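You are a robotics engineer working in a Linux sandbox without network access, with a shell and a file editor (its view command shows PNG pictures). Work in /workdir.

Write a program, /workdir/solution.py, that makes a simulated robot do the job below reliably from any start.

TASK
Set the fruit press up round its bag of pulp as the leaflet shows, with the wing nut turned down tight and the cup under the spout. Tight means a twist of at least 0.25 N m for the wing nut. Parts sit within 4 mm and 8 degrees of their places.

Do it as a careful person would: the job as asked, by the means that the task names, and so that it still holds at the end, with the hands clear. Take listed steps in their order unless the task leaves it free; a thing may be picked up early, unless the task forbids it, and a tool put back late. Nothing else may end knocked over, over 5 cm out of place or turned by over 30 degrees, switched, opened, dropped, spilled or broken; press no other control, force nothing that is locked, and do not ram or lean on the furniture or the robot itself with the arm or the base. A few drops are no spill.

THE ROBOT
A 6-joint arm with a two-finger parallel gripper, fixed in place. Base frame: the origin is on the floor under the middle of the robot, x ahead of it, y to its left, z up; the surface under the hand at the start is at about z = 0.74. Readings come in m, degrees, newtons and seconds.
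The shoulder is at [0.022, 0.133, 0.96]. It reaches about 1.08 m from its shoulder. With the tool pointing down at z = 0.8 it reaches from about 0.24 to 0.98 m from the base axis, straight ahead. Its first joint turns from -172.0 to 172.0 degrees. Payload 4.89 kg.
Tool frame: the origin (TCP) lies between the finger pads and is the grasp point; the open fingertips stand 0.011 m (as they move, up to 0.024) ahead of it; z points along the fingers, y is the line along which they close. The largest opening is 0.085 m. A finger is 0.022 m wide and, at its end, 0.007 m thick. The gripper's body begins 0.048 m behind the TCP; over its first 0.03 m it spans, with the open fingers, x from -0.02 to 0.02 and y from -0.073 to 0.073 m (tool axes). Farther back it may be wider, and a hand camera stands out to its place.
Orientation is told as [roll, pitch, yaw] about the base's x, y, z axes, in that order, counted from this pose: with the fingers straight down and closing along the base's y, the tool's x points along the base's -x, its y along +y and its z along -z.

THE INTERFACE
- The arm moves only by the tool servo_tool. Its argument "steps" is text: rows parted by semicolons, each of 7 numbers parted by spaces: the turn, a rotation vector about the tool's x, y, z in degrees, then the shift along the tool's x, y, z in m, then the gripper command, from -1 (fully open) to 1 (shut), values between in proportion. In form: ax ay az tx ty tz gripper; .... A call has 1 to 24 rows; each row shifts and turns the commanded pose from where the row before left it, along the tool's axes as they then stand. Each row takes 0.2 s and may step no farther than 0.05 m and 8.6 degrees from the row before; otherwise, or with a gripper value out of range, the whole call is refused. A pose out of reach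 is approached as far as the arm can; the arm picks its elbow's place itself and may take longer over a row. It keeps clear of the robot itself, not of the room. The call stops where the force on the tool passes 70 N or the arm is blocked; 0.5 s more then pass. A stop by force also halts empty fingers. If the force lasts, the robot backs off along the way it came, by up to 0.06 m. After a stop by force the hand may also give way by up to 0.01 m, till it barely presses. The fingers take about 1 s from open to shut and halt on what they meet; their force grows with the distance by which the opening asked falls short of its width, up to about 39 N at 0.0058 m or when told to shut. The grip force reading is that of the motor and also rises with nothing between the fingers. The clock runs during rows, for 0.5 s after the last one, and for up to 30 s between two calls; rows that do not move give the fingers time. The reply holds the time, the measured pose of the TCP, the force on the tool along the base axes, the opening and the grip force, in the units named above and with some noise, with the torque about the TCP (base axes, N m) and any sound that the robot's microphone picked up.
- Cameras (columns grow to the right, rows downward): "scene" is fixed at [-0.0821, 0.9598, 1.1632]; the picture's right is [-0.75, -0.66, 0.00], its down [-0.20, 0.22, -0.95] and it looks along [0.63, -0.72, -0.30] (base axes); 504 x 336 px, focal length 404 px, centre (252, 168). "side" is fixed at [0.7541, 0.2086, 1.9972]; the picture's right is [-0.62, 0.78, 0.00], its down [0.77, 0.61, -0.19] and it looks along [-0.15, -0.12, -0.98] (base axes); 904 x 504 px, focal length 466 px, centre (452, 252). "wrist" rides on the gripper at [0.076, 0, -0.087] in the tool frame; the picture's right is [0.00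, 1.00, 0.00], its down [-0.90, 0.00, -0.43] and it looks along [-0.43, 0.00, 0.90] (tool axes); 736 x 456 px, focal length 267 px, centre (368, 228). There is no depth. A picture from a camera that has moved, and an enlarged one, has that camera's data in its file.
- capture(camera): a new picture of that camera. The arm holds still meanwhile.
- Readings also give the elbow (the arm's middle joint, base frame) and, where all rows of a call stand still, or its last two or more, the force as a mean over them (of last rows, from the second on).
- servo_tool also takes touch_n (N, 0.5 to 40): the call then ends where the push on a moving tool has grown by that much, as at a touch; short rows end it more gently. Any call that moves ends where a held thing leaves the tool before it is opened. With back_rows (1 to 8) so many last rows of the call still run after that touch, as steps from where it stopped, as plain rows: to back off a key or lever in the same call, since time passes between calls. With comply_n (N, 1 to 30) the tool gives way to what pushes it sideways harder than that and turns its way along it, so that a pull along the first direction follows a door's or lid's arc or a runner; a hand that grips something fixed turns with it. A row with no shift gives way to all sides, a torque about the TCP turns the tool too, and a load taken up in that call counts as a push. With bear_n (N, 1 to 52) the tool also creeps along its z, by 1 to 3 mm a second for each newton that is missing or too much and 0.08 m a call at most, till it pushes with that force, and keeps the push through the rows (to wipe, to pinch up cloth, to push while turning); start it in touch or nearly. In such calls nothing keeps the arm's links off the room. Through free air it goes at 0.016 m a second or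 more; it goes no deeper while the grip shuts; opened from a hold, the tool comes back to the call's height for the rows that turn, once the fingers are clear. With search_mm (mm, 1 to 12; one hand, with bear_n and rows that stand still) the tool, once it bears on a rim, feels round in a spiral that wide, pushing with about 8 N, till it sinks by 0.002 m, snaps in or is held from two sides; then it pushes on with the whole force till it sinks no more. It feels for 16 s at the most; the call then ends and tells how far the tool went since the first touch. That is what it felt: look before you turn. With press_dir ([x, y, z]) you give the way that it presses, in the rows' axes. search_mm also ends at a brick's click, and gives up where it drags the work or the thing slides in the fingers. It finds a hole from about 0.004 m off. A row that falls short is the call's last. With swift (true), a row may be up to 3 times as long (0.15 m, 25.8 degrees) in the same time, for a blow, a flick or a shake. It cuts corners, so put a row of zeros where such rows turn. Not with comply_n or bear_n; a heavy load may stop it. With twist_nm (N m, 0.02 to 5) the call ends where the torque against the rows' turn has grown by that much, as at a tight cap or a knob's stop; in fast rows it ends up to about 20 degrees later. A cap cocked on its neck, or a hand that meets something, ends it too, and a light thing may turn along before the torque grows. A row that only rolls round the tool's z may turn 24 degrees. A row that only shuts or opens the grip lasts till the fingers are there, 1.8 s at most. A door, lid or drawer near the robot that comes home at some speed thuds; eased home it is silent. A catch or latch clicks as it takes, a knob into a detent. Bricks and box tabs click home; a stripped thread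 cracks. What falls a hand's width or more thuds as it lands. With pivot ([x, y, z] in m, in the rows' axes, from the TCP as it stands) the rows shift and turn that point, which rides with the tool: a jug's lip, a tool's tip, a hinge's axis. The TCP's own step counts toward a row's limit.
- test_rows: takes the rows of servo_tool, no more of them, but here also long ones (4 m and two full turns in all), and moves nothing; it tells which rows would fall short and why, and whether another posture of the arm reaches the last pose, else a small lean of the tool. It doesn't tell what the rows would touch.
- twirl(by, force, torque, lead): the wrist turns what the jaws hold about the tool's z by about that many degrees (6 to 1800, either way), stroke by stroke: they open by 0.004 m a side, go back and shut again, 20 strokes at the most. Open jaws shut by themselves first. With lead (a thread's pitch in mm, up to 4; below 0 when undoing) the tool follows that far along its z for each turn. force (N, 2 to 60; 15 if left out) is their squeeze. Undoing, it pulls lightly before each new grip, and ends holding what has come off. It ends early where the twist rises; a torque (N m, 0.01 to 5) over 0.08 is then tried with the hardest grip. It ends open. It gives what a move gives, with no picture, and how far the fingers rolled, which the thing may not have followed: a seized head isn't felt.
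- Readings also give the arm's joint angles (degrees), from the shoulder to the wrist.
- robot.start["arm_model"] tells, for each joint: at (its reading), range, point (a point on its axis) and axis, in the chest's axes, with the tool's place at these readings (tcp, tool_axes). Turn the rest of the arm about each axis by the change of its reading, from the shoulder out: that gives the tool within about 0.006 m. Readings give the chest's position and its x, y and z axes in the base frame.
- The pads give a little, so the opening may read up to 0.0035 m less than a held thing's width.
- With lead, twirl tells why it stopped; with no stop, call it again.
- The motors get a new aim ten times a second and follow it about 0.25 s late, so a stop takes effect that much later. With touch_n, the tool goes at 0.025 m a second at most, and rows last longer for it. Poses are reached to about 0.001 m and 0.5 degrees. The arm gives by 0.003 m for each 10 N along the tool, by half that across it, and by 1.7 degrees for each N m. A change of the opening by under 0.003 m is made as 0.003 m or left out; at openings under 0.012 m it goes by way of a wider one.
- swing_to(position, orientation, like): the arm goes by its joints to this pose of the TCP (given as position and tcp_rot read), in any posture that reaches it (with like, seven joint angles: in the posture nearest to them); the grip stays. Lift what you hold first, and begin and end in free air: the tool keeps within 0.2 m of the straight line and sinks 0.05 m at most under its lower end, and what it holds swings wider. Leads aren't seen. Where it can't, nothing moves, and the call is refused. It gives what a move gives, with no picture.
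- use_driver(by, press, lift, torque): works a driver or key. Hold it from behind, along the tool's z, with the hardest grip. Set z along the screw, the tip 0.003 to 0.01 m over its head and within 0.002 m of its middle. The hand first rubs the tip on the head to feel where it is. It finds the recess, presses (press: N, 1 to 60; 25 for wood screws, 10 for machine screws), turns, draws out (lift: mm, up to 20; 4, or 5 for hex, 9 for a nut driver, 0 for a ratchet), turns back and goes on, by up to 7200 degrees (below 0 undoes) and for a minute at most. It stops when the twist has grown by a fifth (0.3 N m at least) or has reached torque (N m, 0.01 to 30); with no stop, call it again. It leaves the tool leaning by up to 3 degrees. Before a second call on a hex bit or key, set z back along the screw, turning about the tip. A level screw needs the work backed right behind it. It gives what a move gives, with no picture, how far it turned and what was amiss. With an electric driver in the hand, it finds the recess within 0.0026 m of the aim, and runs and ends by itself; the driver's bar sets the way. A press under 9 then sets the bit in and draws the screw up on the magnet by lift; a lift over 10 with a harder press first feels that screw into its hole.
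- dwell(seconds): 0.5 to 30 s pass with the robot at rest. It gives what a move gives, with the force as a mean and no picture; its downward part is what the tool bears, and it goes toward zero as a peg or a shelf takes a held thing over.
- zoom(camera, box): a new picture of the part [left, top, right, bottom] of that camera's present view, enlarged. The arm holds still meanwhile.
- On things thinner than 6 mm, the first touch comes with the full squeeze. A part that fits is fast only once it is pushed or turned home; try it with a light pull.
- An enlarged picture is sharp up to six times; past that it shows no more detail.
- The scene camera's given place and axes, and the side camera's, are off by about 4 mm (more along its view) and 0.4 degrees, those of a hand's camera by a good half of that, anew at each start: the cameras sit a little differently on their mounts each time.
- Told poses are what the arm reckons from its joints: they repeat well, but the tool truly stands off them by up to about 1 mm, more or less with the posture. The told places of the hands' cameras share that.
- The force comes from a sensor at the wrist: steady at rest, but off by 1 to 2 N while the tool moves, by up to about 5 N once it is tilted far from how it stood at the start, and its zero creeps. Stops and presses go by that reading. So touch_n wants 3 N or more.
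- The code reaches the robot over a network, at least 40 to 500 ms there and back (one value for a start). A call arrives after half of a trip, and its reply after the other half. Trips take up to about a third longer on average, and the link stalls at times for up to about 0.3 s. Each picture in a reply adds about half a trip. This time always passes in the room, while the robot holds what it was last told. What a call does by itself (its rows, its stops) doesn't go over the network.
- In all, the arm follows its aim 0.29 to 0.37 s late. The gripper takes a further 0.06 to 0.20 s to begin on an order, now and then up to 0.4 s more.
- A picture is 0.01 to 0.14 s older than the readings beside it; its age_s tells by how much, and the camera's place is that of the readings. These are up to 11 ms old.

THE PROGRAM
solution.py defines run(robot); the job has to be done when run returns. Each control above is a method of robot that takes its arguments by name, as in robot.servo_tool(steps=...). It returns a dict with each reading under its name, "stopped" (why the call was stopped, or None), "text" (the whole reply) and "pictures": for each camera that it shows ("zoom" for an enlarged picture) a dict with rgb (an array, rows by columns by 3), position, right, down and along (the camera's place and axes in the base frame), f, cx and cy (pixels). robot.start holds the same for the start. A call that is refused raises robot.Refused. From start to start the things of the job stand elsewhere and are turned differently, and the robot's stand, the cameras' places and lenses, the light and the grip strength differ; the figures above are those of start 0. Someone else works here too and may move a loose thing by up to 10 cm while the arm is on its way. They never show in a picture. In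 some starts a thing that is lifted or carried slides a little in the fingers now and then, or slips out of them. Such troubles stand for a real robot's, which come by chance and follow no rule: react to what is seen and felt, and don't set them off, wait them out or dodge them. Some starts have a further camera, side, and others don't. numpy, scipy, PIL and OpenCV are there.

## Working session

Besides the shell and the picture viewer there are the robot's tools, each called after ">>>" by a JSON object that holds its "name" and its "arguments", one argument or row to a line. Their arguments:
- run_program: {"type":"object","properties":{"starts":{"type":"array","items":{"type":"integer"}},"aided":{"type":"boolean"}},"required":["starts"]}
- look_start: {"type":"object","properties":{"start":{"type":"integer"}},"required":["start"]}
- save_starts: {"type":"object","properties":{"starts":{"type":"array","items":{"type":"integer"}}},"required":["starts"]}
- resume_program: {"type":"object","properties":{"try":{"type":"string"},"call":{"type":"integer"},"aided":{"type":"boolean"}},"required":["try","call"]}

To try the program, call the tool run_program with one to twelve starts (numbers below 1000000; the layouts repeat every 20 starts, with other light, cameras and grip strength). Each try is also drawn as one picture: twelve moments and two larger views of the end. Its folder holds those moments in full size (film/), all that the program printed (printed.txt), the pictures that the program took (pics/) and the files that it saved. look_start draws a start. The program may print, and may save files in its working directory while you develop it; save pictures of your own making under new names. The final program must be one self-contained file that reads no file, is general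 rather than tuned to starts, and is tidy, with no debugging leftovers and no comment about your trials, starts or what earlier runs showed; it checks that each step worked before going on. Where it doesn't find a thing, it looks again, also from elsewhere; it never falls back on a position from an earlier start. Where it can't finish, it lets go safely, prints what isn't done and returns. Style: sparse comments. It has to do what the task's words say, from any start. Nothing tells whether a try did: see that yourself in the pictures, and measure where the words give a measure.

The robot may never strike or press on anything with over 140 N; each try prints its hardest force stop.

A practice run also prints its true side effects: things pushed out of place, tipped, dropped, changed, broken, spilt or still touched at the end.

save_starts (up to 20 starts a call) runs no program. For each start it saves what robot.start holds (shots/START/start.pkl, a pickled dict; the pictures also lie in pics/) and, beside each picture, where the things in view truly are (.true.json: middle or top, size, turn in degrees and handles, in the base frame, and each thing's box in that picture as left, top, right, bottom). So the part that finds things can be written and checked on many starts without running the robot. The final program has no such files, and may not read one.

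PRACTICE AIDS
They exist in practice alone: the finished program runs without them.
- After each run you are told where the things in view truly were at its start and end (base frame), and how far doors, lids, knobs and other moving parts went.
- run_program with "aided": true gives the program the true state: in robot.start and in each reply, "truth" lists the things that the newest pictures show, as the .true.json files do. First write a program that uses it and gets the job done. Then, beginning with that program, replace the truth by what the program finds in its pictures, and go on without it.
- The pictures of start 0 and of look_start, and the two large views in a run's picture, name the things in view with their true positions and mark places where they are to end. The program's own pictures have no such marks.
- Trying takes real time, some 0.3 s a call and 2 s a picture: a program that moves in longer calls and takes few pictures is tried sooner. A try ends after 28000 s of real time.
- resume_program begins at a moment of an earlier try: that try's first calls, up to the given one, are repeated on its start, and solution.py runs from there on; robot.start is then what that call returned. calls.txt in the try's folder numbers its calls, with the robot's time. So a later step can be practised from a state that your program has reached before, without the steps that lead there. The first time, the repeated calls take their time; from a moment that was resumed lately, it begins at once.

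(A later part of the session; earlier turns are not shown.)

```bash
cd /workdir && cat src/i_hand.py src/j_job.py
```

```text
# ---------------------------------------------------------------- picking and placing

WIDE, EASED = 0.016, 0.007


def awkwardness(tools):
    """Cost of tool poses by their lean, their camera's slant and the turn of the wrist."""
    lean = np.degrees(np.arccos(np.clip(-tools[..., 2, 2], -1, 1)))
    slant = np.degrees(np.arccos(np.clip(0.43 * tools[..., 2, 0] - 0.9 * tools[..., 2, 2], -1, 1)))
    wrist = wrap(np.degrees(np.arctan2(-tools[..., 0, 1], tools[..., 1, 1]) - np.arctan2(tools[..., 1, 3], tools[..., 0, 3])))
    return np.where(lean > 52, np.inf, (lean / 32) ** 2 + (slant / 70) ** 2 + (wrist / 230) ** 4)


def cheapest(costs, extra):
    """The index with the least cost plus extra(index), and that sum."""
    best = (None, np.inf)
    for k in np.argsort(costs):
        if costs[k] >= best[1] - 0.1:
            break
        total = costs[k] + extra(k)
        if total < best[1]:
            best = (k, total)
    return best


class Handler(Finder):
    def crowding(self, room, stops):
        """Cost of passing through (tool pose, opening) stops; infinite where one isn't possible."""
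        least, joints = 0.008, None
        for tool, width in stops:
            if hand_corners(tool, width)[:, 2].min() < TABLE + 0.0012 or room.hand(tool, width, 0.002) < 0.0017:
                return np.inf
        for tool, width in stops:
            least = room.hand(raised(tool, 0.006), width, least)
        bent = 0.0
        for tool, _ in (stops[0], stops[-1]):
            joints = self.arm.solve(tool, joints)
            if joints is None or room.links(self.arm.links(joints)) < 0.012:
                return np.inf
            bent = max(bent, ramp(joints[2], 40, 15), ramp(abs(joints[5]), 155, 172))
        return 2 * ramp(least, 0.008, 0.0015) ** 2 + bent

    def plan(self, thing, target, way, shunned=()):
        """The best (grasp, twin to pick it as, twin to place it as), or None."""
        options = [g for g in grasps_for(thing.kind) if g not in shunned]
        twins = np.array(thing.kind.twins)
        held = twins[None] @ np.array([g.pose for g in options])[:, None]
        picks, places = awkwardness(thing.pose @ held), awkwardness(target @ held)
        room = Room(self.others(thing), self.bounds)
        chosen = {}

        def taking(tool, width):
            return self.crowding(room, [(tool, width), (tool, width + WIDE), (raised(tool, 0.06), width + WIDE)])

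        def leaving(local, width):
            stops = [(target @ local, width + EASED), (target @ local, width), (raised(target @ local, 0.025), width + EASED)]
            return self.crowding(room, stops + [(target @ offset @ local, width) for offset in way[::-1]])

        def extra(k):
            grasp = options[k]
            if not grasp.fits:
                return np.inf
            j, placing = cheapest(places[k], lambda n: leaving(held[k, n], grasp.width))
            if j is None:
                return np.inf
            i, picking = cheapest(picks[k], lambda n: taking(thing.pose @ held[k, n], grasp.width))
            chosen[k] = (grasp, twins[i], twins[j])
            return picking + placing - picks[k].min() - places[k].min()

        k, _ = cheapest(np.array([g.cost for g in options]) + picks.min(1) + places.min(1), extra)
        return None if k is None else chosen[k]

    def points_of(self, *things):
        return np.vstack([apply(t.pose, t.kind.mesh.points) for t in things])

    def recheck(self, thing):
        """Looks at a resting thing again; True if it is still about there."""
        if thing.kind is PIN:
            holder = self.of_kind(HOLDER)[0]
            local = inv(holder.pose) @ thing.pose
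            merit, T = HOLDER.judge([self.look(self.points_of(holder, thing))], holder.pose, self.bodies(holder), 0.004)
            if merit > 0.35:
                holder.pose, thing.pose = T, T @ local
            return merit > 0.35
        merit, T = thing.kind.judge([self.look(self.points_of(thing))], thing.pose, self.bodies(thing), 0.005)
        if merit > 0.4:
            thing.pose = T
        return merit > 0.4

    def pick(self, thing, grasp, twin):
        arm = self.arm
        arm.command = jaw_command(grasp.width + WIDE)
        thing.pose = thing.pose @ twin
        top = self.points_of(thing)[:, 2].max()
        rise = max(0.03, top + 0.018 - hand_corners(thing.pose @ grasp.pose, grasp.width)[:, 2].min())
        self.travel(raised(thing.pose @ grasp.pose, rise))
        if not self.recheck(thing):
            raise Moved(thing)
        goal = thing.pose @ grasp.pose
        self.move(line(arm.tool, raised(goal, rise), 0.01) + line(raised(goal, rise), goal, 0.004) + [goal], touch_n=5)
        self.trim(goal)
        arm.jaws(0)
        if not grasp.width - 0.0045 < arm.width < grasp.width + 0.004:
            raise Trouble(f"the {thing.kind.name} isn't in the fingers")
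        self.held, self.grasp = thing, grasp
        self.grip = inv(arm.tool) @ thing.pose
        self.grip[1, 3] = inv(grasp.pose)[1, 3]
        self.move(line(arm.tool, raised(arm.tool, 0.03), 0.008))

    def trim(self, goal):
        if gap(self.arm.tool, goal)[0] > 0.0006:
            self.move([goal, goal])

    def sight_load(self, view):
        """Measures how the held thing sits in the fingers."""
        thing, pads = self.held, self.arm.tool @ self.grasp.pads
        stiffness = slack(inv(thing.pose) @ pads, (1.5, 0.6, 1.5), (1, 3, 1.5))
        T, support = fit([view], thing.kind.mesh, thing.pose, stiffness, self.bodies(thing), 0.003)
        thing.pose, self.grip = T, inv(self.arm.tool) @ T
        return support

    def sight_press(self, view):
        """The press as it appears from this posture of the arm."""
        stiffness = slack(SAME, (1.2, 1.2, 0.6), (0.05, 0.05, 0.2))
        return fit([view], PRESS.mesh, self.press.pose, stiffness, self.bodies(self.press), 0.003)[0]

    def sight_place(self, view, step):
        """Where the held thing belongs; pins and plates go by the basket as it stands."""
        place = self.sight_press(view) @ step.target
        if step.kind not in (PIN, PLATE):
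            return place
        halves = [inv(place) @ fit([view], BASKET.mesh, t.pose, lying(BASKET, t.pose, 1.5, 1), self.bodies(t), 0.003)[0]
                  for t in self.of_kind(BASKET)]
        if step.kind is PLATE:
            wall = max(halves, key=lambda T: T[0, 0])
            return place @ shift(*np.clip(0.5 * wall[:2, 3] + (0.0004, 0), -0.001, 0.001))
        eyes = [min(apply(T, [(0.011, 0.0836, 0), (0.011, -0.0836, 0)]), key=lambda p: abs(p[1])) for T in halves]
        return place @ spot(*np.mean(eyes, 0)[:2], 0, wrap(bearing(eyes[0] - eyes[1]), 180))

    def sight(self, step):
        """Sees the held thing and its place in one picture."""
        self.held.pose = self.arm.tool @ self.grip
        near = apply(self.press.pose @ step.target, [(x, y, -0.02) for x in (-0.1, 0.1) for y in (-0.1, 0.1)])
        view = self.look(np.vstack([near, self.points_of(self.held), self.on_press(0, 0, 0.07)]))
        self.sight_load(view)
        return self.sight_place(view, step)

    def lower(self, entry, goal):
        """Goes straight down over `entry`, and over to the goal just above it; how far above it something is felt."""
        drop = self.arm.tool[2, 3] - goal[2, 3]
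        heights = [drop]
        while heights[-1] > -0.004:
            heights.append(heights[-1] - (0.004 if 0.008 < heights[-1] < drop - 0.012 else 0.0014))
        aside = (entry - goal)[:3, 3] * (1, 1, 0)
        self.arm.follow([pose(h * EZ + aside * ramp(h, 0.003, 0.007)) @ goal for h in heights[1:]], touch_n=4)
        return self.arm.tool[2, 3] - goal[2, 3]

    def bring(self, step, twin):
        """Carries the held thing along the step's way, up to the last point over its place."""
        self.travel(self.press.pose @ step.target @ step.way[0] @ twin @ inv(self.grip))
        for offset in step.way[1:]:
            goal = self.sight(step) @ offset @ twin @ inv(self.grip)
            self.move(line(self.arm.tool, goal, 0.004) + [goal], touch_n=5)

    def seat(self, step, twin):
        """Lowers the held thing home; where it catches, it is eased up and tried a little aside."""
        arm = self.arm
        for x, y in [(0, 0), (0, 0), (-1, 0), (1, 0), (0, 1), (0, -1), (-1, 1), (1, -1), (1, 1), (-1, -1)]:
            place = self.sight(step) @ shift(1.3 * MM * x, 1.3 * MM * y)
            entry, goal = (place @ offset @ twin @ inv(self.grip) for offset in (step.way[-1], SAME))
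            entry = raised(entry, arm.tool[2, 3] - entry[2, 3])
            self.move(line(arm.tool, entry, 0.003) + [entry], touch_n=5)
            if self.lower(entry, goal) < step.slack:
                return
            self.move([raised(arm.tool, 0.005)] * 2)
        raise Trouble(f"the {step.name} doesn't go home")

    def release(self):
        arm, thing = self.arm, self.held
        thing.pose = arm.tool @ self.grip
        arm.jaws(self.grasp.width + EASED)
        self.held = None
        self.move(line(arm.tool, raised(arm.tool, 0.02), 0.005) + line(raised(arm.tool, 0.02), raised(arm.tool, 0.06), 0.015)
                  + [raised(arm.tool, 0.06)])

    def misfit(self, thing, step):
        """How far (m, degrees) a thing is seen to be from its place."""
        view = self.look(np.vstack([self.points_of(thing), apply(self.press.pose, PRESS.mesh.points)[::40]]))
        stiffness = slack(pose(thing.kind.mesh.middle), (2, 2, 1), (2, 2, 4))
        T, support = fit([view], thing.kind.mesh, thing.pose, stiffness, self.bodies(thing), 0.003)
        press = self.sight_press(view)
        thing.pose = self.press.pose @ inv(press) @ T
        off = inv(press @ step.target) @ T
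        turned = min(gap(off, twin)[1] for twin in thing.kind.twins)
        if thing.kind.twins is SPUN or thing.kind is NUT:
            turned = angle(off[:3, 2], EZ)
        twin = min(thing.kind.twins, key=lambda t: gap(off, t)[1])
        return norm(apply(off, thing.kind.mesh.middle) - apply(twin, thing.kind.mesh.middle)), turned, support


# ---------------------------------------------------------------- the job

PITCH, TIGHT = 0.004, 0.42


class Job(Handler):
    def stroke(self, degrees, stride, torque):
        """Turns the held nut down about the spindle; how far it went."""
        start, axis = self.arm.tool, self.arm.tool @ self.grip
        about = pose(axis[:3, 3])
        turns = np.linspace(0, degrees, 1 + int(np.ceil(degrees / stride)))[1:]
        self.arm.follow([about @ spot(0, 0, -PITCH * a / 360, -a) @ inv(about) @ start for a in turns], twist_nm=torque)
        self.held.pose = self.arm.tool @ self.grip
        return wrap(heading(start) - heading(self.arm.tool) - 170) + 170

    def regrip(self, nut):
        arm = self.arm
        self.grasp = grasps_for(NUT)[0]
        nut.pose = arm.tool @ self.grip
        arm.jaws(self.grasp.width + WIDE)
        self.held = None
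        self.move(line(arm.tool, raised(arm.tool, 0.032), 0.012))
        level = spot(*nut.pose[:3, 3], bearing(nut.pose[:3, 0]))
        goals = [(arm.solve(T), T) for T in (level @ twin @ self.grasp.pose for twin in ENDS)]
        goal = min(((q[5], T) for q, T in goals if q is not None), key=lambda g: g[0])[1]
        above = raised(goal, 0.032)
        self.move(line(arm.tool, above, 0.02, arm.spin_to(above)) + [above])
        view = self.look(np.vstack([self.points_of(nut), self.points_of(*self.of_kind(BASKET))]))
        T, support = fit([view], NUT.mesh, nut.pose, slack(SAME, (1, 1, 1.5), (1, 1, 6)), self.bodies(nut), 0.004)
        goal = pose(T[:3, 3] - level[:3, 3]) @ goal
        nut.pose = T
        self.move(line(arm.tool, goal, 0.005) + [goal], touch_n=6)
        arm.jaws(0)
        self.held, self.grip = nut, inv(arm.tool) @ pose(T[:3, 3] * EZ + arm.tool[:3, 3] * (1, 1, 0), T[:3, :3])

    def screw(self, nut):
        arm = self.arm
        for _ in range(16):
            rest = arm.moment[2]
            self.stroke(min(180, arm.limits[5, 1] - 4 - arm.joints[5]), 8, 0.15)
            while arm.stopped and arm.joints[5] < arm.limits[5, 1] - 15:
                if abs(arm.moment[2] - rest) > TIGHT - 0.05:
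                    return
                self.stroke(12, 1, max(0.05, TIGHT - abs(arm.moment[2] - rest)))
                arm.stopped = True
            self.regrip(nut)
        raise Trouble("the wing nut doesn't come tight")

    def do(self, step):
        target = self.press.pose @ step.target
        loose = [t for t in self.of_kind(step.kind) if not t.step]
        thing = min(loose, key=lambda t: norm(t.middle - target[:3, 3]))
        grasp, taken, twin = self.plan(thing, target, step.way)
        self.pick(thing, grasp, taken)
        self.bring(step, twin)
        self.seat(step, twin)
        if step.kind is NUT:
            self.screw(thing)
        self.release()
        self.misfit(thing, step)
        thing.step = step

    def work(self):
        self.find_press()
        self.find_leaflet()
        self.survey()
        for step in STEPS:
            self.do(step)
        self.go_see(self.on_press(0.03, 0, 0.1), 0.4, self.back, 12)
        self.look()


def run(robot):
    Job(robot).work()
```

```bash
cd /workdir && cat src/e_arm.py src/f_room.py src/f_steps.py
```

```text
# ---------------------------------------------------------------- the arm

DOWN = pose(rot=np.diag([-1.0, 1.0, -1.0]))


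class Trouble(Exception):
    """A step didn't work out; the caller may try again."""


class Moved(Trouble):
    """A thing isn't where it was last seen."""


def jaw_command(width):
    return float(np.clip(1 - 2 * width / OPENING, -1, 1))


def upright(p, yaw, pitch=0.0):
    """Tool pose with the fingers down and the camera looking toward `yaw`."""
    return spot(*p, yaw) @ turn(EY, pitch) @ DOWN


def raised(T, dz):
    return shift(z=dz) @ T


def heading(T):
    return bearing(T[:3, 1]) - 90


def blend(A, B, s, spin=None):
    """Pose between A and B; `spin` is the whole turn about the vertical on the way."""
    spin = wrap(heading(B) - heading(A)) if spin is None else spin
    rest = Rotation.from_matrix(A[:3, :3].T @ turn(EZ, -spin)[:3, :3] @ B[:3, :3]).as_rotvec()
    rot = turn(EZ, s * spin)[:3, :3] @ A[:3, :3] @ Rotation.from_rotvec(s * rest).as_matrix()
    return pose(A[:3, 3] + s * (B[:3, 3] - A[:3, 3]), rot)


def line(A, B, step, spin=None, degrees=7.5):
    spin = wrap(heading(B) - heading(A)) if spin is None else spin
    turned = np.hypot(spin, gap(turn(EZ, spin) @ A, B)[1]) + 0.3 * gap(turn(EZ, spin) @ A, B)[1]
    n = int(np.ceil(max(gap(A, B)[0] / step, turned / degrees, 1)))
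    return [blend(A, B, k / n, spin) for k in range(1, n + 1)]


def arc(A, B, step, spin):
    """Like a line, but swinging round the base."""
    poses = line(A, B, step, spin)
    r0, r1, b0 = norm(A[:2, 3]), norm(B[:2, 3]), bearing(A[:2, 3])
    swing = wrap(bearing(B[:2, 3]) - b0)
    for k, T in enumerate(poses, 1):
        s = k / len(poses)
        T[:2, 3] = turn(EZ, b0 + s * swing)[:2, 0] * (r0 + s * (r1 - r0))
    return poses


def rows(poses, command):
    steps = [untwist(inv(a) @ b) for a, b in zip(poses, poses[1:])]
    return "; ".join(" ".join(f"{v:.6f}" for v in (*np.degrees(s[3:]), *s[:3], command)) for s in steps)


class Arm:
    def __init__(self, robot):
        self.robot = robot
        model = robot.start["arm_model"]
        self.used = [i for i, a in enumerate(model["axis"]) if norm(np.array(a)) > 0.5]
        chest = pose(robot.start["chest position"], np.transpose(robot.start["chest axes"]))
        self.pivots = apply(chest, model["point"])[self.used]
        self.axes = unit(np.array(model["axis"])[self.used] @ chest[:3, :3].T)
        self.home = np.array(model["at"])[self.used]
        self.limits = np.array(model["range"])[self.used] + np.outer([5, 5, 12, 5, 5, 3], [1, -1])
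        self.home_tool = chest @ pose(model["tcp"], np.transpose(model["tool_axes"]))
        self.skew = np.cross(np.eye(3)[None], self.axes[:, None])
        self.command = -1.0
        self.read(robot.start)

    def read(self, reply):
        rot = Rotation.from_euler("xyz", reply["tcp_rot"], degrees=True).as_matrix()
        self.tool = pose(reply["position"], rot) @ DOWN
        self.width = reply["width"]
        self.force = np.array(reply["force"])
        self.moment = np.array(reply["moment"])
        self.joints = np.array(reply["joint angles"])[self.used]
        self.stopped = reply["stopped"]

    def forward(self, joints):
        q = np.radians(joints - self.home)[:, None, None]
        turns = np.eye(3) + np.sin(q) * self.skew + (1 - np.cos(q)) * self.skew @ self.skew
        rot, p = np.eye(3), np.zeros(3)
        pivots, axes = [], []
        for R, pivot, axis in zip(turns, self.pivots, self.axes):
            pivots.append(rot @ pivot + p)
            axes.append(rot @ axis)
            rot, p = rot @ R, p + rot @ (pivot - R @ pivot)
        return pose(p, rot) @ self.home_tool, np.array(pivots), np.array(axes)

    def solve(self, goal, seed=None):
        """Joint angles for a tool pose, or None out of reach. Without a seed the wrist picks its turn."""
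        q = self.home.copy() if seed is None else seed.copy()
        if seed is None:
            q[0] += wrap(bearing(goal[:3, 3]) - bearing(self.home_tool[:3, 3]))
            q[5] += q[0] - self.home[0] - heading(goal) + heading(self.home_tool)
        for _ in range(25):
            T, pivots, axes = self.forward(q)
            error = np.r_[goal[:3, 3] - T[:3, 3], 0.15 * np.cross(T[:3, :3].T, goal[:3, :3].T).sum(0)]
            if norm(error) < 3e-4:
                q[5] = wrap(q[5]) if seed is None else q[5]
                return q if np.all((q >= self.limits[:, 0]) & (q <= self.limits[:, 1])) else None
            J = np.vstack([np.cross(axes, T[:3, 3] - pivots).T, 0.3 * axes.T])
            step = np.degrees(np.linalg.solve(J.T @ J + 1e-5 * np.eye(6), J.T @ error))
            q += step * min(1, 25 / np.abs(step).max())
            q[2] = max(q[2], 3.0)
        return None

    def links(self, joints):
        """The forearm and the wrist as (end, end, radius)."""
        _, pivots, axes = self.forward(joints)
        elbow, first, second, third = pivots[2:]
        side = unit(second - first)
        corner = third + axes[5] * ((second - third) @ axes[5])
        return [(elbow + side * ((first - elbow) @ side), first, 0.05),
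                (first - 0.03 * side, second, 0.048),
                (second - 0.03 * unit(corner - second), corner, 0.048),
                (corner - 0.03 * axes[5], corner + 0.05 * axes[5], 0.048)]

    def spin_to(self, goal):
        """The turn about the vertical that brings the tool to `goal` within the last joint's range."""
        joints = self.solve(goal)
        if joints is None:
            raise Trouble("a pose is out of reach")
        change = joints - self.joints
        short = wrap(heading(goal) - heading(self.tool))
        return short + 360 * np.round((change[0] - change[5] - short) / 360)

    def follow(self, poses, **options):
        """Runs through the poses; True if nothing stopped the arm."""
        for k in range(0, len(poses), 24):
            chunk = [self.tool if k == 0 else poses[k - 1], *poses[k:k + 24]]
            self.read(self.robot.servo_tool(steps=rows(chunk, self.command), **options))
            if self.stopped:
                return False
        return True

    def allows(self, poses):
        """Whether the robot itself finds the way free."""
        marks = np.unique(np.linspace(0, len(poses) - 1, 24).astype(int))
        reply = self.robot.test_rows(steps=rows([self.tool] + [poses[k] for k in marks], self.command))
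        return "row" not in str(reply.get("would fall short"))

    def slide(self, goal, step=0.02, **options):
        return self.follow(line(self.tool, goal, step) + [goal], **options)

    def jaws(self, width):
        self.command = jaw_command(width)
        self.follow([self.tool])


# ---------------------------------------------------------------- clearances

TABLE = 0.74


class Thing:
    def __init__(self, kind, T):
        self.kind, self.pose = kind, T
        self.step = None

    @property
    def body(self):
        return self.kind.mesh, self.pose

    @property
    def middle(self):
        return apply(self.pose, self.kind.mesh.middle)


@lru_cache(64)
def hand_shape(width):
    boxes = hand_boxes(width)
    signs = np.array([(x, y, z) for x in (1, -1) for y in (1, -1) for z in (1, -1)])
    return [(inv(T), half, apply(T, signs * half)) for T, half in boxes]


def hand_gap(points, width, far=0.03):
    """Least distance from the hand to points given in the tool frame."""
    points = points[(np.abs(points - (0.02, 0, -0.1)) < np.array([0.085, 0.08, 0.145]) + far).all(1)]
    least = far
    if not len(points):
        return least
    for into, half, corners in hand_shape(round(width, 3)):
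        near = points[((points > corners.min(0) - least) & (points < corners.max(0) + least)).all(1)]
        if len(near):
            out = np.abs(apply(into, near)) - half
            least = min(least, (norm(np.maximum(out, 0)) + np.minimum(out.max(1), 0)).min())
    return least


def hand_corners(tool, width):
    return apply(tool, np.vstack([corners for _, _, corners in hand_shape(round(width, 3))]))


class Room:
    """The things on the table as points, and the bounds (normal, level) that the arm keeps within."""

    def __init__(self, things, bounds):
        points = np.vstack([np.zeros((1, 3))] + [apply(t.pose, t.kind.cloud) for t in things])
        self.points = points[np.argsort(points[:, 2])]
        self.heights = self.points[:, 2].copy()
        self.tree = cKDTree(self.points, balanced_tree=False)
        self.bounds = bounds

    def inward(self, points):
        return min([np.inf] + [level - (points @ normal).max() for normal, level in self.bounds])

    def hand(self, tool, width, far=0.03):
        corners = hand_corners(tool, width)
        high = self.points[np.searchsorted(self.heights, corners[:, 2].min() - far):]
        return min(hand_gap(apply(inv(tool), high), width, far), self.inward(corners))

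    def load(self, points, far=0.03):
        return min(far, self.tree.query(points, distance_upper_bound=far)[0].min())

    def links(self, links):
        gaps = []
        for a, b, radius in links:
            points = np.linspace(a, b, 2 + int(norm(b - a) / 0.025))
            gaps += [self.load(points, 0.1) - radius, points[:, 2].min() - radius - TABLE, self.inward(points) - radius]
        return min(gaps)


# ---------------------------------------------------------------- grasps and the leaflet's steps

class Grasp:
    """Jaws closing along `across` on a spot of a thing, the fingertips `bite` past it."""

    def __init__(self, kind, across, way, width, middle, bite, cost):
        self.kind, self.width, self.cost = kind, width, cost
        self.pads = shift(z=lead(width) - bite)
        self.pose = pose(middle, np.column_stack([np.cross(across, way), across, way])) @ inv(self.pads)

    @cached_property
    def fits(self):
        points = apply(inv(self.pose), self.kind.cloud)
        return all(hand_gap(points, self.width + more, 0.002) > 0.001 for more in (0.004, 0.016))


def grasps(kind, across, width, spots, bites, cost=0.0):
    """Grasps from all round the closing axis; spots are (x, y, z, cost) and bites (depth, cost), in mm."""
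    leans = (0, 10, -10, 15, -15, 20, -20, 25, -25, 30, -30, 37, -37, 45)
    ways = [turn(across, quarter + lean)[:3, :3] @ -EZ for quarter in (0, 90, 180, 270) for lean in leans]
    return [Grasp(kind, side * across, way, width * MM, np.array(s[:3]) * MM, bite * MM, cost + s[3] + extra)
            for side in (1, -1) for way in ways for s in spots for bite, extra in bites]


def both_ways(offsets, scale):
    return [(side * d, (d / scale) ** 2) for d in offsets for side in ((1, -1) if d else (1,))]


@lru_cache
def grasps_for(kind):
    if kind is CUP:
        return grasps(kind, EY, 56.2, [(0, 0, 31, 0)], [(8, 0), (2, 0.5)])
    if kind is BASKET:
        slats = [(turn(EZ, 19.75 * k), cost) for k, cost in both_ways((0, 1, 2), 1.2)]
        return [g for T, cost in slats
                for g in grasps(kind, T[:3, 0], 10.1, [(*apply(T, (70.1, 0, 78)), cost)], [(11, 0), (7, 0.6)])]
    if kind is PIN:
        return (grasps(kind, EY, 6, [(0, 0, 20, 0)], [(5, 0), (2, 0.6)])
                + grasps(kind, EX, 21.8, [(0, 0, 20, 0)], [(5, 0), (2, 0.6)], 0.5))
    if kind is PLATE:
        spots = [(31, y, 19, cost) for y, cost in both_ways((0, 8, 15, 21, 28), 32)]
        return grasps(kind, EX, 15, spots, [(6.5, 0), (4, 0.15), (1.5, 0.5)])
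    if kind is BLOCK:
        spots = [(x, 0, 10, cost) for x, cost in both_ways((0, 10, 17, 23, 30), 32)]
        return grasps(kind, EY, 20, spots, [(6, 0), (3, 0.1), (0, 0.5)])
    aside = both_ways((0, 6), 15)
    if kind is DISC:
        return grasps(kind, EY, 34, [(x, 0, 12, cost) for x, cost in aside], [(4, 0), (2, 0.3), (0, 0.8)])
    if kind is WASHER:
        return grasps(kind, EY, 38, [(x, 0, 4.5, cost) for x, cost in aside], [(3, 0), (1.5, 0.3), (0, 0.8)])
    return grasps(kind, EY, 32, [(0, 0, 13, 0)], [(8, 0), (4, 0.3)])


class Step:
    """A part's place on the press and the way there, as offsets from that place (mm)."""

    def __init__(self, name, kind, place, yaw, way):
        self.name, self.kind = name, kind
        self.target = spot(*np.multiply(place, MM), yaw)
        self.slack = 0.026 if kind is NUT else 0.003
        self.way = [shift(*np.multiply(offset, MM)) for offset in way]


def onto_spindle(name, kind, z):
    return Step(name, kind, (0, 0, z), 0, [(0, 0, 250 - z), (0, 0, 238 - z)])


INTO_TRAY, INTO_EYES = [(14, 0, 66), (0, 0, 18)], [(0, 0, 42), (0, 0, 24)]
INTO_BASKET, ONTO_STACK = [(16, 0, 64), (-0.8, 0, 42)], [(0, 12, 45), (0, 0, 8)]
STEPS = [Step("cup", CUP, (150, 0, 9.6), 0, [(42, 0, 14), (36, 0, 3), (0, 0, 3)]),
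         Step("back basket half", BASKET, (-0.6, 0, 66.3), 180, INTO_TRAY),
         Step("front basket half", BASKET, (0.6, 0, 66.3), 0, INTO_TRAY),
         Step("left pin", PIN, (0, -83.6, 142.7), 0, INTO_EYES),
         Step("right pin", PIN, (0, 83.6, 142.7), 0, INTO_EYES),
         Step("back plate", PLATE, (-1.4, 0, 119.5), 180, INTO_BASKET),
         Step("front plate", PLATE, (1.4, 0, 119.5), 0, INTO_BASKET),
         Step("left lower block", BLOCK, (0, -25, 144.8), 180, ONTO_STACK),
         Step("right lower block", BLOCK, (0, 25, 144.8), 0, ONTO_STACK),
         Step("back upper block", BLOCK, (-24.5, 0, 164.8), 90, ONTO_STACK),
         Step("front upper block", BLOCK, (24.5, 0, 164.8), -90, ONTO_STACK),
         onto_spindle("pressure disc", DISC, 184.8),
         onto_spindle("thrust washer", WASHER, 202.8),
         onto_spindle("wing nut", NUT, 211.8)]
```

```bash
cd /workdir && cat src/g_robot.py src/h_find.py src/d_kinds.py
```

```text
# ---------------------------------------------------------------- moving and looking

class Worker:
    """The arm with its camera and what it knows of the table."""

    def __init__(self, robot):
        self.robot, self.arm = robot, Arm(robot)
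        self.mount, self.grey = SAME, np.full(3, 5.0)
        first = View(robot.start["pictures"]["wrist"], self.arm.tool, self.arm.width, self.mount, self.grey)
        self.lens, self.f, self.centre, self.size = inv(self.arm.tool) @ first.told, first.f, first.centre, first.size
        self.things, self.bounds = [], []
        self.press = self.held = self.grip = None

    def others(self, *skip):
        return [t for t in self.things if t not in skip]

    def bodies(self, *skip):
        return [t.body for t in self.others(*skip)]

    def look(self, points=None):
        """A picture, enlarged on the points if there are any."""
        if points is None:
            picture = self.robot.capture(camera="wrist")["pictures"]["wrist"]
        else:
            q = apply(inv(self.arm.tool @ self.lens), points)
            pixels = np.clip(self.f * q[:, :2] / np.maximum(q[:, 2:], 0.01) + self.centre, 0, self.size)
            half = self.size / 2 * np.clip(((np.ptp(pixels, axis=0) + 24) / self.size).max(), 0.25, 1)
            middle = np.clip((pixels.min(0) + pixels.max(0)) / 2, half, self.size - half)
            box = [int(round(v)) for v in (*middle - half, *middle + half)]
            picture = self.robot.zoom(camera="wrist", box=box)["pictures"]["zoom"]
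        if self.held:
            self.held.pose = self.arm.tool @ self.grip
        return View(picture, self.arm.tool, self.arm.width, self.mount, self.grey)

    def lowest(self, tool):
        points = hand_corners(tool, self.arm.width)
        if self.held:
            points = np.vstack([points, apply(tool @ self.grip, self.held.kind.mesh.points)])
        return points[:, 2].min()

    def over(self, tool, level):
        """The pose raised till all is `level` over the table, and drawn in if it is out of reach there."""
        T = raised(tool, max(0, TABLE + level - self.lowest(tool)))
        inward = -unit(T[:3, 3] * (1, 1, 0))
        return next((U for U in (pose(d * inward) @ T for d in (0, 0.02, 0.05, 0.1)) if self.arm.solve(U) is not None), None)

    def is_free(self, poses, room, margin):
        joints = None
        for T in poses:
            joints = self.arm.solve(T, joints)
            if joints is None or room.links(self.arm.links(joints)) < 0.005:
                return False
            if room.hand(T, self.arm.width) < margin:
                return False
            if self.held and room.load(apply(T @ self.grip, self.held.kind.cloud[::3])) < margin:
                return False
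        return True

    def route(self, goal):
        """A way up, across and down to the goal, or None."""
        start, room = self.arm.tool, Room(self.others(self.held), self.bounds)
        spin = self.arm.spin_to(goal)
        step = 0.03 if self.held else 0.04
        hops = [0.0, 0.04] if gap(start, goal)[0] < 0.12 else []
        for level in hops + [0.11, 0.15, 0.185, 0.22, 0.26, 0.29]:
            a, b = (self.over(T, level) for T in (start, goal))
            if a is None or b is None:
                continue
            slants = [T for end, top in ((start, a), (goal, b)) if norm((end - top)[:2, 3]) for T in line(end, top, 0.015)]
            if self.is_free(arc(a, b, 0.015, spin), room, 0.011) and self.is_free(slants, room, 0.003):
                path = line(start, a, step) + [a] + arc(a, b, step, spin) + [b] + line(b, goal, 0.02) + [goal]
                if self.arm.allows(path):
                    return path
        return None

    def move(self, path, **options):
        if not self.arm.follow(path, **options):
            raise Trouble(f"the arm stopped: {self.arm.stopped}")

    def travel(self, goal):
        path = self.route(goal)
        if path is None:
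            raise Trouble("there is no free way")
        self.move(path)

    def go_see(self, point, distance, yaw, lean):
        """Brings the camera to look at a point from about that side; False if it can't."""
        room = Room(self.things, self.bounds)
        options = [(y, s, d) for y in range(-180, 180, 30) for s in (0, 12, 25, 35, 45) for d in (1, 0.85, 1.15)]
        options.sort(key=lambda o: abs(o[0]) / 30 + abs(o[1] - lean) / 12 + abs(o[2] - 1) * 5)
        for turned, slant, factor in options:
            eye = apply(spot(*point, yaw + turned) @ turn(EY, -slant), (0, 0, distance * factor))
            goal = upright(eye, yaw + turned, 8.5 - slant) @ pose(-self.lens[:3, 3])
            if norm(goal[:2, 3]) > 0.28 and self.is_free([goal], room, 0.025):
                path = self.route(goal)
                if path:
                    self.move(path)
                    return True
        return False


class Finder(Worker):
    """Finds the press and the parts."""

    COUNTS = {BASKET: 2, PLATE: 2, HOLDER: 1, BLOCK: 4, NUT: 1, DISC: 1, WASHER: 1, CUP: 1}

    def on_press(self, x, y, z=0.0):
        return apply(self.press.pose, (x, y, z))

    @property
    def back(self):
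        return bearing(-self.press.pose[:3, 0])

    def of_kind(self, kind):
        return [t for t in self.things if t.kind is kind]

    def find_press(self):
        first = 0.7 * bearing(self.arm.tool[:3, 3])
        floor = grid(shift(z=TABLE), (-0.6, 1.1), (-1.1, 1.1), PRESS.grain)
        for yaw in first + np.array([0, -40, 40, -80, 80]):
            if not self.go_see(apply(turn(EZ, yaw), (0.6, 0, TABLE)), 0.68, yaw, 20):
                continue
            for merit, T in detect([self.look()], PRESS, floor, [], 1):
                if merit > 0.2 and self.measure_press(T):
                    return
        raise Trouble("the press wasn't found")

    def measure_press(self, guess):
        """Looks at the press from above at three turns of the wrist."""
        self.things = [Thing(PRESS, guess)]
        middle, yaw = guess[:3, 3], bearing(guess[:3, 3])
        around = middle + [(x, y, z) for x in (-0.16, 0.16) for y in (-0.16, 0.16) for z in (0, 0.06)]
        views = []
        for turned in (-115, 0, 115):
            self.travel(upright(middle + 0.34 * EZ, yaw + turned))
            views.append(self.look(around))
        found = detect(views, PRESS, grid(guess, (-0.06, 0.06), (-0.06, 0.06), PRESS.grain), [], 1)
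        self.things = []
        if not found or found[0][0] < 0.3:
            return False
        T, self.mount = calibrate(views, PRESS.mesh, found[0][1])
        self.press = Thing(PRESS, spot(*T[:3, 3], bearing(T[:3, 0])))
        self.things = [self.press]
        beside = grid(T, (-0.12, 0.16), (-0.22, 0.22), 0.008)
        logs = np.vstack([np.log(v.sample(v.smooth[None], 0, beside[v.sees(beside, self.bodies())]) + 6) for v in views])
        self.grey = np.median(logs[np.ptp(logs - np.median(logs, 0), axis=1) < 0.15], 0)
        return True

    def find_leaflet(self):
        self.go_see(self.on_press(-0.15, 0, 0.1), 0.6, self.back, 35)
        places = grid(self.press.pose, (-0.6, 0.2), (-0.7, 0.7), LEAFLET.grain)
        found = detect([self.look()], LEAFLET, places, self.bodies(), 1)
        self.things += [Thing(LEAFLET, T) for merit, T in found if merit > 0.12]

    def gather(self, views, kinds, centre, xs, ys):
        """Adds whatever is still missing of these kinds and shows in the views."""
        for kind in kinds:
            missing = self.COUNTS[kind] - len(self.of_kind(kind))
            if missing > 0:
                found = detect(views, kind, grid(centre, xs, ys, kind.grain), self.bodies(), missing)
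                self.things += [Thing(kind, T) for merit, T in found if merit > 0.48]

    def missing(self):
        return [kind for kind, count in self.COUNTS.items() if len(self.of_kind(kind)) < count]

    def view_of(self, x, y, distance, yaw, lean):
        self.go_see(self.on_press(x, y), distance, yaw, lean)
        return self.look(grid(self.press.pose @ shift(x, y), (-0.25, 0.25), (-0.27, 0.27), 0.09))

    def survey(self):
        """Looks over both halves of the table, then closer wherever something may hide."""
        whole = self.press.pose, (-0.35, 0.28), (-0.68, 0.68)
        for side in (1, -1):
            outward = bearing(side * self.press.pose[:3, 1])
            views = [self.view_of(0.05, side * 0.33, 0.55, self.back, 15), self.view_of(0, side * 0.3, 0.55, outward, 15)]
            self.gather(views, self.COUNTS, *whole)
        for x, y in [(x, side * y) for y in (0.25, 0.47) for side in (-1, 1) for x in (0.14, -0.14)] + [(0.16, 0)]:
            if self.missing():
                self.gather([self.view_of(x, y, 0.4, self.back, 0)], self.missing(), *whole)
        for holder in self.of_kind(HOLDER):
            self.things += [Thing(PIN, holder.pose @ spot(x, 0, 0.025, 90)) for x in (0.0218, -0.0218)]
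        points = apply(inv(self.press.pose), np.vstack([apply(t.pose, t.kind.mesh.points) for t in self.things]))
        for way in (-EX, EY, -EY):
            normal = self.press.pose[:3, :3] @ way
            self.bounds.append((normal, normal @ self.press.pose[:3, 3] + max((points @ way).max() + 0.1, 0.4)))


# ---------------------------------------------------------------- finding things

class Kind:
    """A sort of thing. `rests` are the ways it can lie, each (turn, period of its yaw); the first is upright."""

    def __init__(self, name, mesh, colours, rests, twins=(SAME,), grain=0.005, spacing=0.003, doubts=()):
        self.name, self.mesh, self.twins, self.grain = name, mesh, twins, grain
        self.doubts = [*doubts, *(shift(*(grain * way)) for way in (EY, -EY, EX, -EX))]
        self.cloud = np.vstack([mesh.points, mesh.scatter(spacing)[0]])
        points, faces = mesh.scatter(0.001 + mesh.radius / 40)
        keep = np.concatenate([np.flatnonzero(mesh.material[faces] == m)[:500 // len(colours)] for m in colours])
        keep = np.random.default_rng(0).permutation(keep)
        self.skin, self.normals = points[keep], mesh.normals[faces[keep]]
        self.paint = np.array([MATERIALS.index(m) for m in mesh.material[faces[keep]]])
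        self.main = MATERIALS.index(colours[0])
        self.rests = [(self.laid(T), period) for T, period in rests]

    def laid(self, T):
        points = apply(T, self.mesh.points)
        low, high = points.min(0), points.max(0)
        return shift(*-(low + high)[:2] / 2, -low[2]) @ T

    def template(self, rest):
        """Surface points that show from above, and pairs of points just outside the outline."""
        points, normals = apply(rest, self.skin), self.normals @ rest[:3, :3].T
        shown = (normals[:, 2] > -0.3) & ~hidden(EZ, points + 0.004 * normals, [(self.mesh, rest)])
        shown = np.flatnonzero(shown)[:120]
        body = apply(rest, self.mesh.points)
        turns = np.radians(np.arange(0, 360, 15))
        ways = np.c_[np.cos(turns), np.sin(turns), 0 * turns]
        sides = (body @ ways.T).max(0) + 1.3 * self.grain
        border = ways / (ways @ ways.T / sides).max(1)[:, None]
        pairs = np.stack([border, border + body[:, 2].max() * EZ])
        return points[shown], normals[shown], self.paint[shown], pairs

    def colour(self, views, T, others):
        """How well the pictures' colours agree with the thing at T; less where little of it shows."""
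        points = apply(T, self.skin)
        agreed, total, shown = 0.0, 1e-6, 0.0
        for view in views:
            facing = np.maximum(((self.normals @ T[:3, :3].T) * unit(view.eye - points)).sum(1), 0)
            weights = facing * view.sees(points, [(self.mesh, T), *others])
            agreed += weights @ view.sample(view.materials, self.paint, points)
            total += weights.sum()
            shown = max(shown, weights.sum() / (facing.sum() + 1e-6))
        return float(agreed / total * min(1, shown / 0.3))

    def judge(self, views, guess, others, reach=0.007):
        """The best fit near a guess for a thing at rest, as (merit, pose)."""
        best = (0.0, guess)
        for nudge in [SAME, *self.doubts]:
            start = best[1] @ nudge
            T, edges = fit(views, self.mesh, start, lying(self, start), others, reach)
            best = max(best, (edges * self.colour(views, T, others), T), key=lambda b: b[0])
            if not 0.2 < best[0] < 0.8:
                break
        return best


def search(view, kind, rest, places, covered, count):
    """Poses among `places` where a thing lying that way best fits the picture's colours, as (score, pose)."""
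    T, period = rest
    points, normals, paint, pairs = kind.template(T)
    scale = view.scale(places.mean(0))
    layers = np.zeros_like(view.materials)
    for m in set(paint):
        layers[m] = cv2.GaussianBlur(view.materials[m] * ~covered, (0, 0), 0.25 * kind.grain * scale + 0.3)
    inner = np.where(covered, np.float32(0.3), layers)
    away = cv2.distanceTransform((layers[kind.main] < 0.3).astype(np.uint8), cv2.DIST_L2, 3) / scale
    middles = places + points[:, 2].mean() * EZ
    near = view.sample(away[None], 0, middles) < norm(points[:, :2]).min() + 2 * kind.grain + 0.2 * points[:, 2].max()
    places = places[near & view.inside(view.project(middles))]
    yaws = np.arange(0, period, 10.0)
    scores = np.zeros((len(yaws), len(places)))
    for score, yaw in zip(scores, yaws):
        R = turn(EZ, yaw)
        rough = view.sample(inner, paint[:20], places[:, None] + apply(R, points[:20])).mean(1)
        best = np.argsort(-rough)[:500]
        at = places[best, None]
        weights = np.maximum(unit(view.eye - at[:, 0]) @ apply(R, normals).T, 0)
        score[best] = (weights * view.sample(inner, paint, at + apply(R, points))).sum(1)
        score[best] /= np.maximum(weights.sum(1), 0.15 * len(points))
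        score[best] -= 0.7 * view.sample(layers, kind.main, at[:, None] + apply(R, pairs)).min(1).mean(1)
    found = []
    while len(found) < count and scores.size and scores.max() > 0.2:
        i, k = np.unravel_index(scores.argmax(), scores.shape)
        found.append((scores[i, k], spot(*places[k], yaws[i]) @ T))
        scores[np.ix_(np.abs(wrap(yaws - yaws[i], period)) < 25, norm(places - places[k]) < 4 * kind.grain)] = 0
    return found


def detect(views, kind, places, others, count, rests=None):
    """Up to `count` things of a kind that aren't among the others, as (merit, pose), the best first."""
    guesses = []
    for view in views:
        covered = view.covered(others)
        for rest in rests or kind.rests[:1]:
            guesses += search(view, kind, rest, places, covered, count + 2)
    guesses.sort(key=lambda g: -g[0])

    def apart(T, found):
        return all(norm(apply(T, kind.mesh.middle) - apply(U, kind.mesh.middle)) > 0.015 for _, U in found)

    judged, found = [], []
    for _, guess in guesses[:4 * count + 4]:
        sure = [j for j in judged if j[0] > 0.7]
        if len(sure) < count and apart(guess, sure):
            judged.append(kind.judge(views, guess, others, 1.4 * kind.grain + 0.001))
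    for merit, T in sorted(judged, key=lambda j: -j[0]):
        rivals = [(kind.mesh, U) for _, U in found]
        if apart(T, found) and len(found) < count and not overlaps(kind, T, [U for _, U in found]):
            found.append((merit if not rivals else kind.judge(views, T, others + rivals, 0.002)[0], T))
    return found


def overlaps(kind, T, poses):
    tree = cKDTree(apply(T, kind.cloud))
    return any(np.mean(tree.query(apply(U, kind.cloud[::5]))[0] < 0.003) > 0.25 for U in poses)


def lying(kind, T, millimetres=15, degrees=15):
    """Stiffness for a thing that lies on something level."""
    level = inv(T) @ pose(apply(T, kind.mesh.middle))
    return slack(level, (millimetres, millimetres, 0.01), (0.01, 0.01, degrees))


def grid(frame, xs, ys, step):
    x, y = np.meshgrid(np.arange(xs[0], xs[1] + step / 2, step), np.arange(ys[0], ys[1] + step / 2, step))
    return apply(frame, np.c_[x.ravel(), y.ravel(), 0 * x.ravel()])


UP, ROUND, HALF = [(SAME, 360)], [(SAME, 10)], [(SAME, 180)]
SPUN = [turn(EZ, a) for a in range(0, 360, 15)]
ENDS = [SAME, turn(EZ, 180)]

PRESS = Kind("press", press_mesh(), ["red", "pulp", "brown"], UP, grain=0.012, spacing=0.004)
LEAFLET = Kind("leaflet", leaflet_mesh(), ["print", "paper"], UP, grain=0.012, spacing=0.012)
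HOLDER = Kind("pin holder", holder_mesh(), ["pale"], HALF, ENDS)
CUP = Kind("cup", cup_mesh(), ["blue"], ROUND, SPUN, grain=0.002)
BASKET = Kind("basket half", basket_mesh(), ["slat"], UP, doubts=[turn(EZ, a) for a in (20, -20, 10, -10)])
PIN = Kind("locking pin", pin_mesh(), ["steel"], HALF, ENDS, grain=0.003)
PLATE = Kind("half moon plate", plate_mesh(), ["pale"], UP)
BLOCK = Kind("press block", block_mesh(), ["brown"], HALF,
             [T @ shift(z=0.01) @ turn(EX, a) @ shift(z=-0.01) for T in ENDS for a in (0, 90, 180, 270)])
DISC = Kind("pressure disc", disc_mesh(), ["black"], ROUND, SPUN)
WASHER = Kind("thrust washer", washer_mesh(), ["brass"], ROUND, SPUN, grain=0.003)
NUT = Kind("wing nut", nut_mesh(), ["red"], HALF, ENDS, grain=0.004)
```

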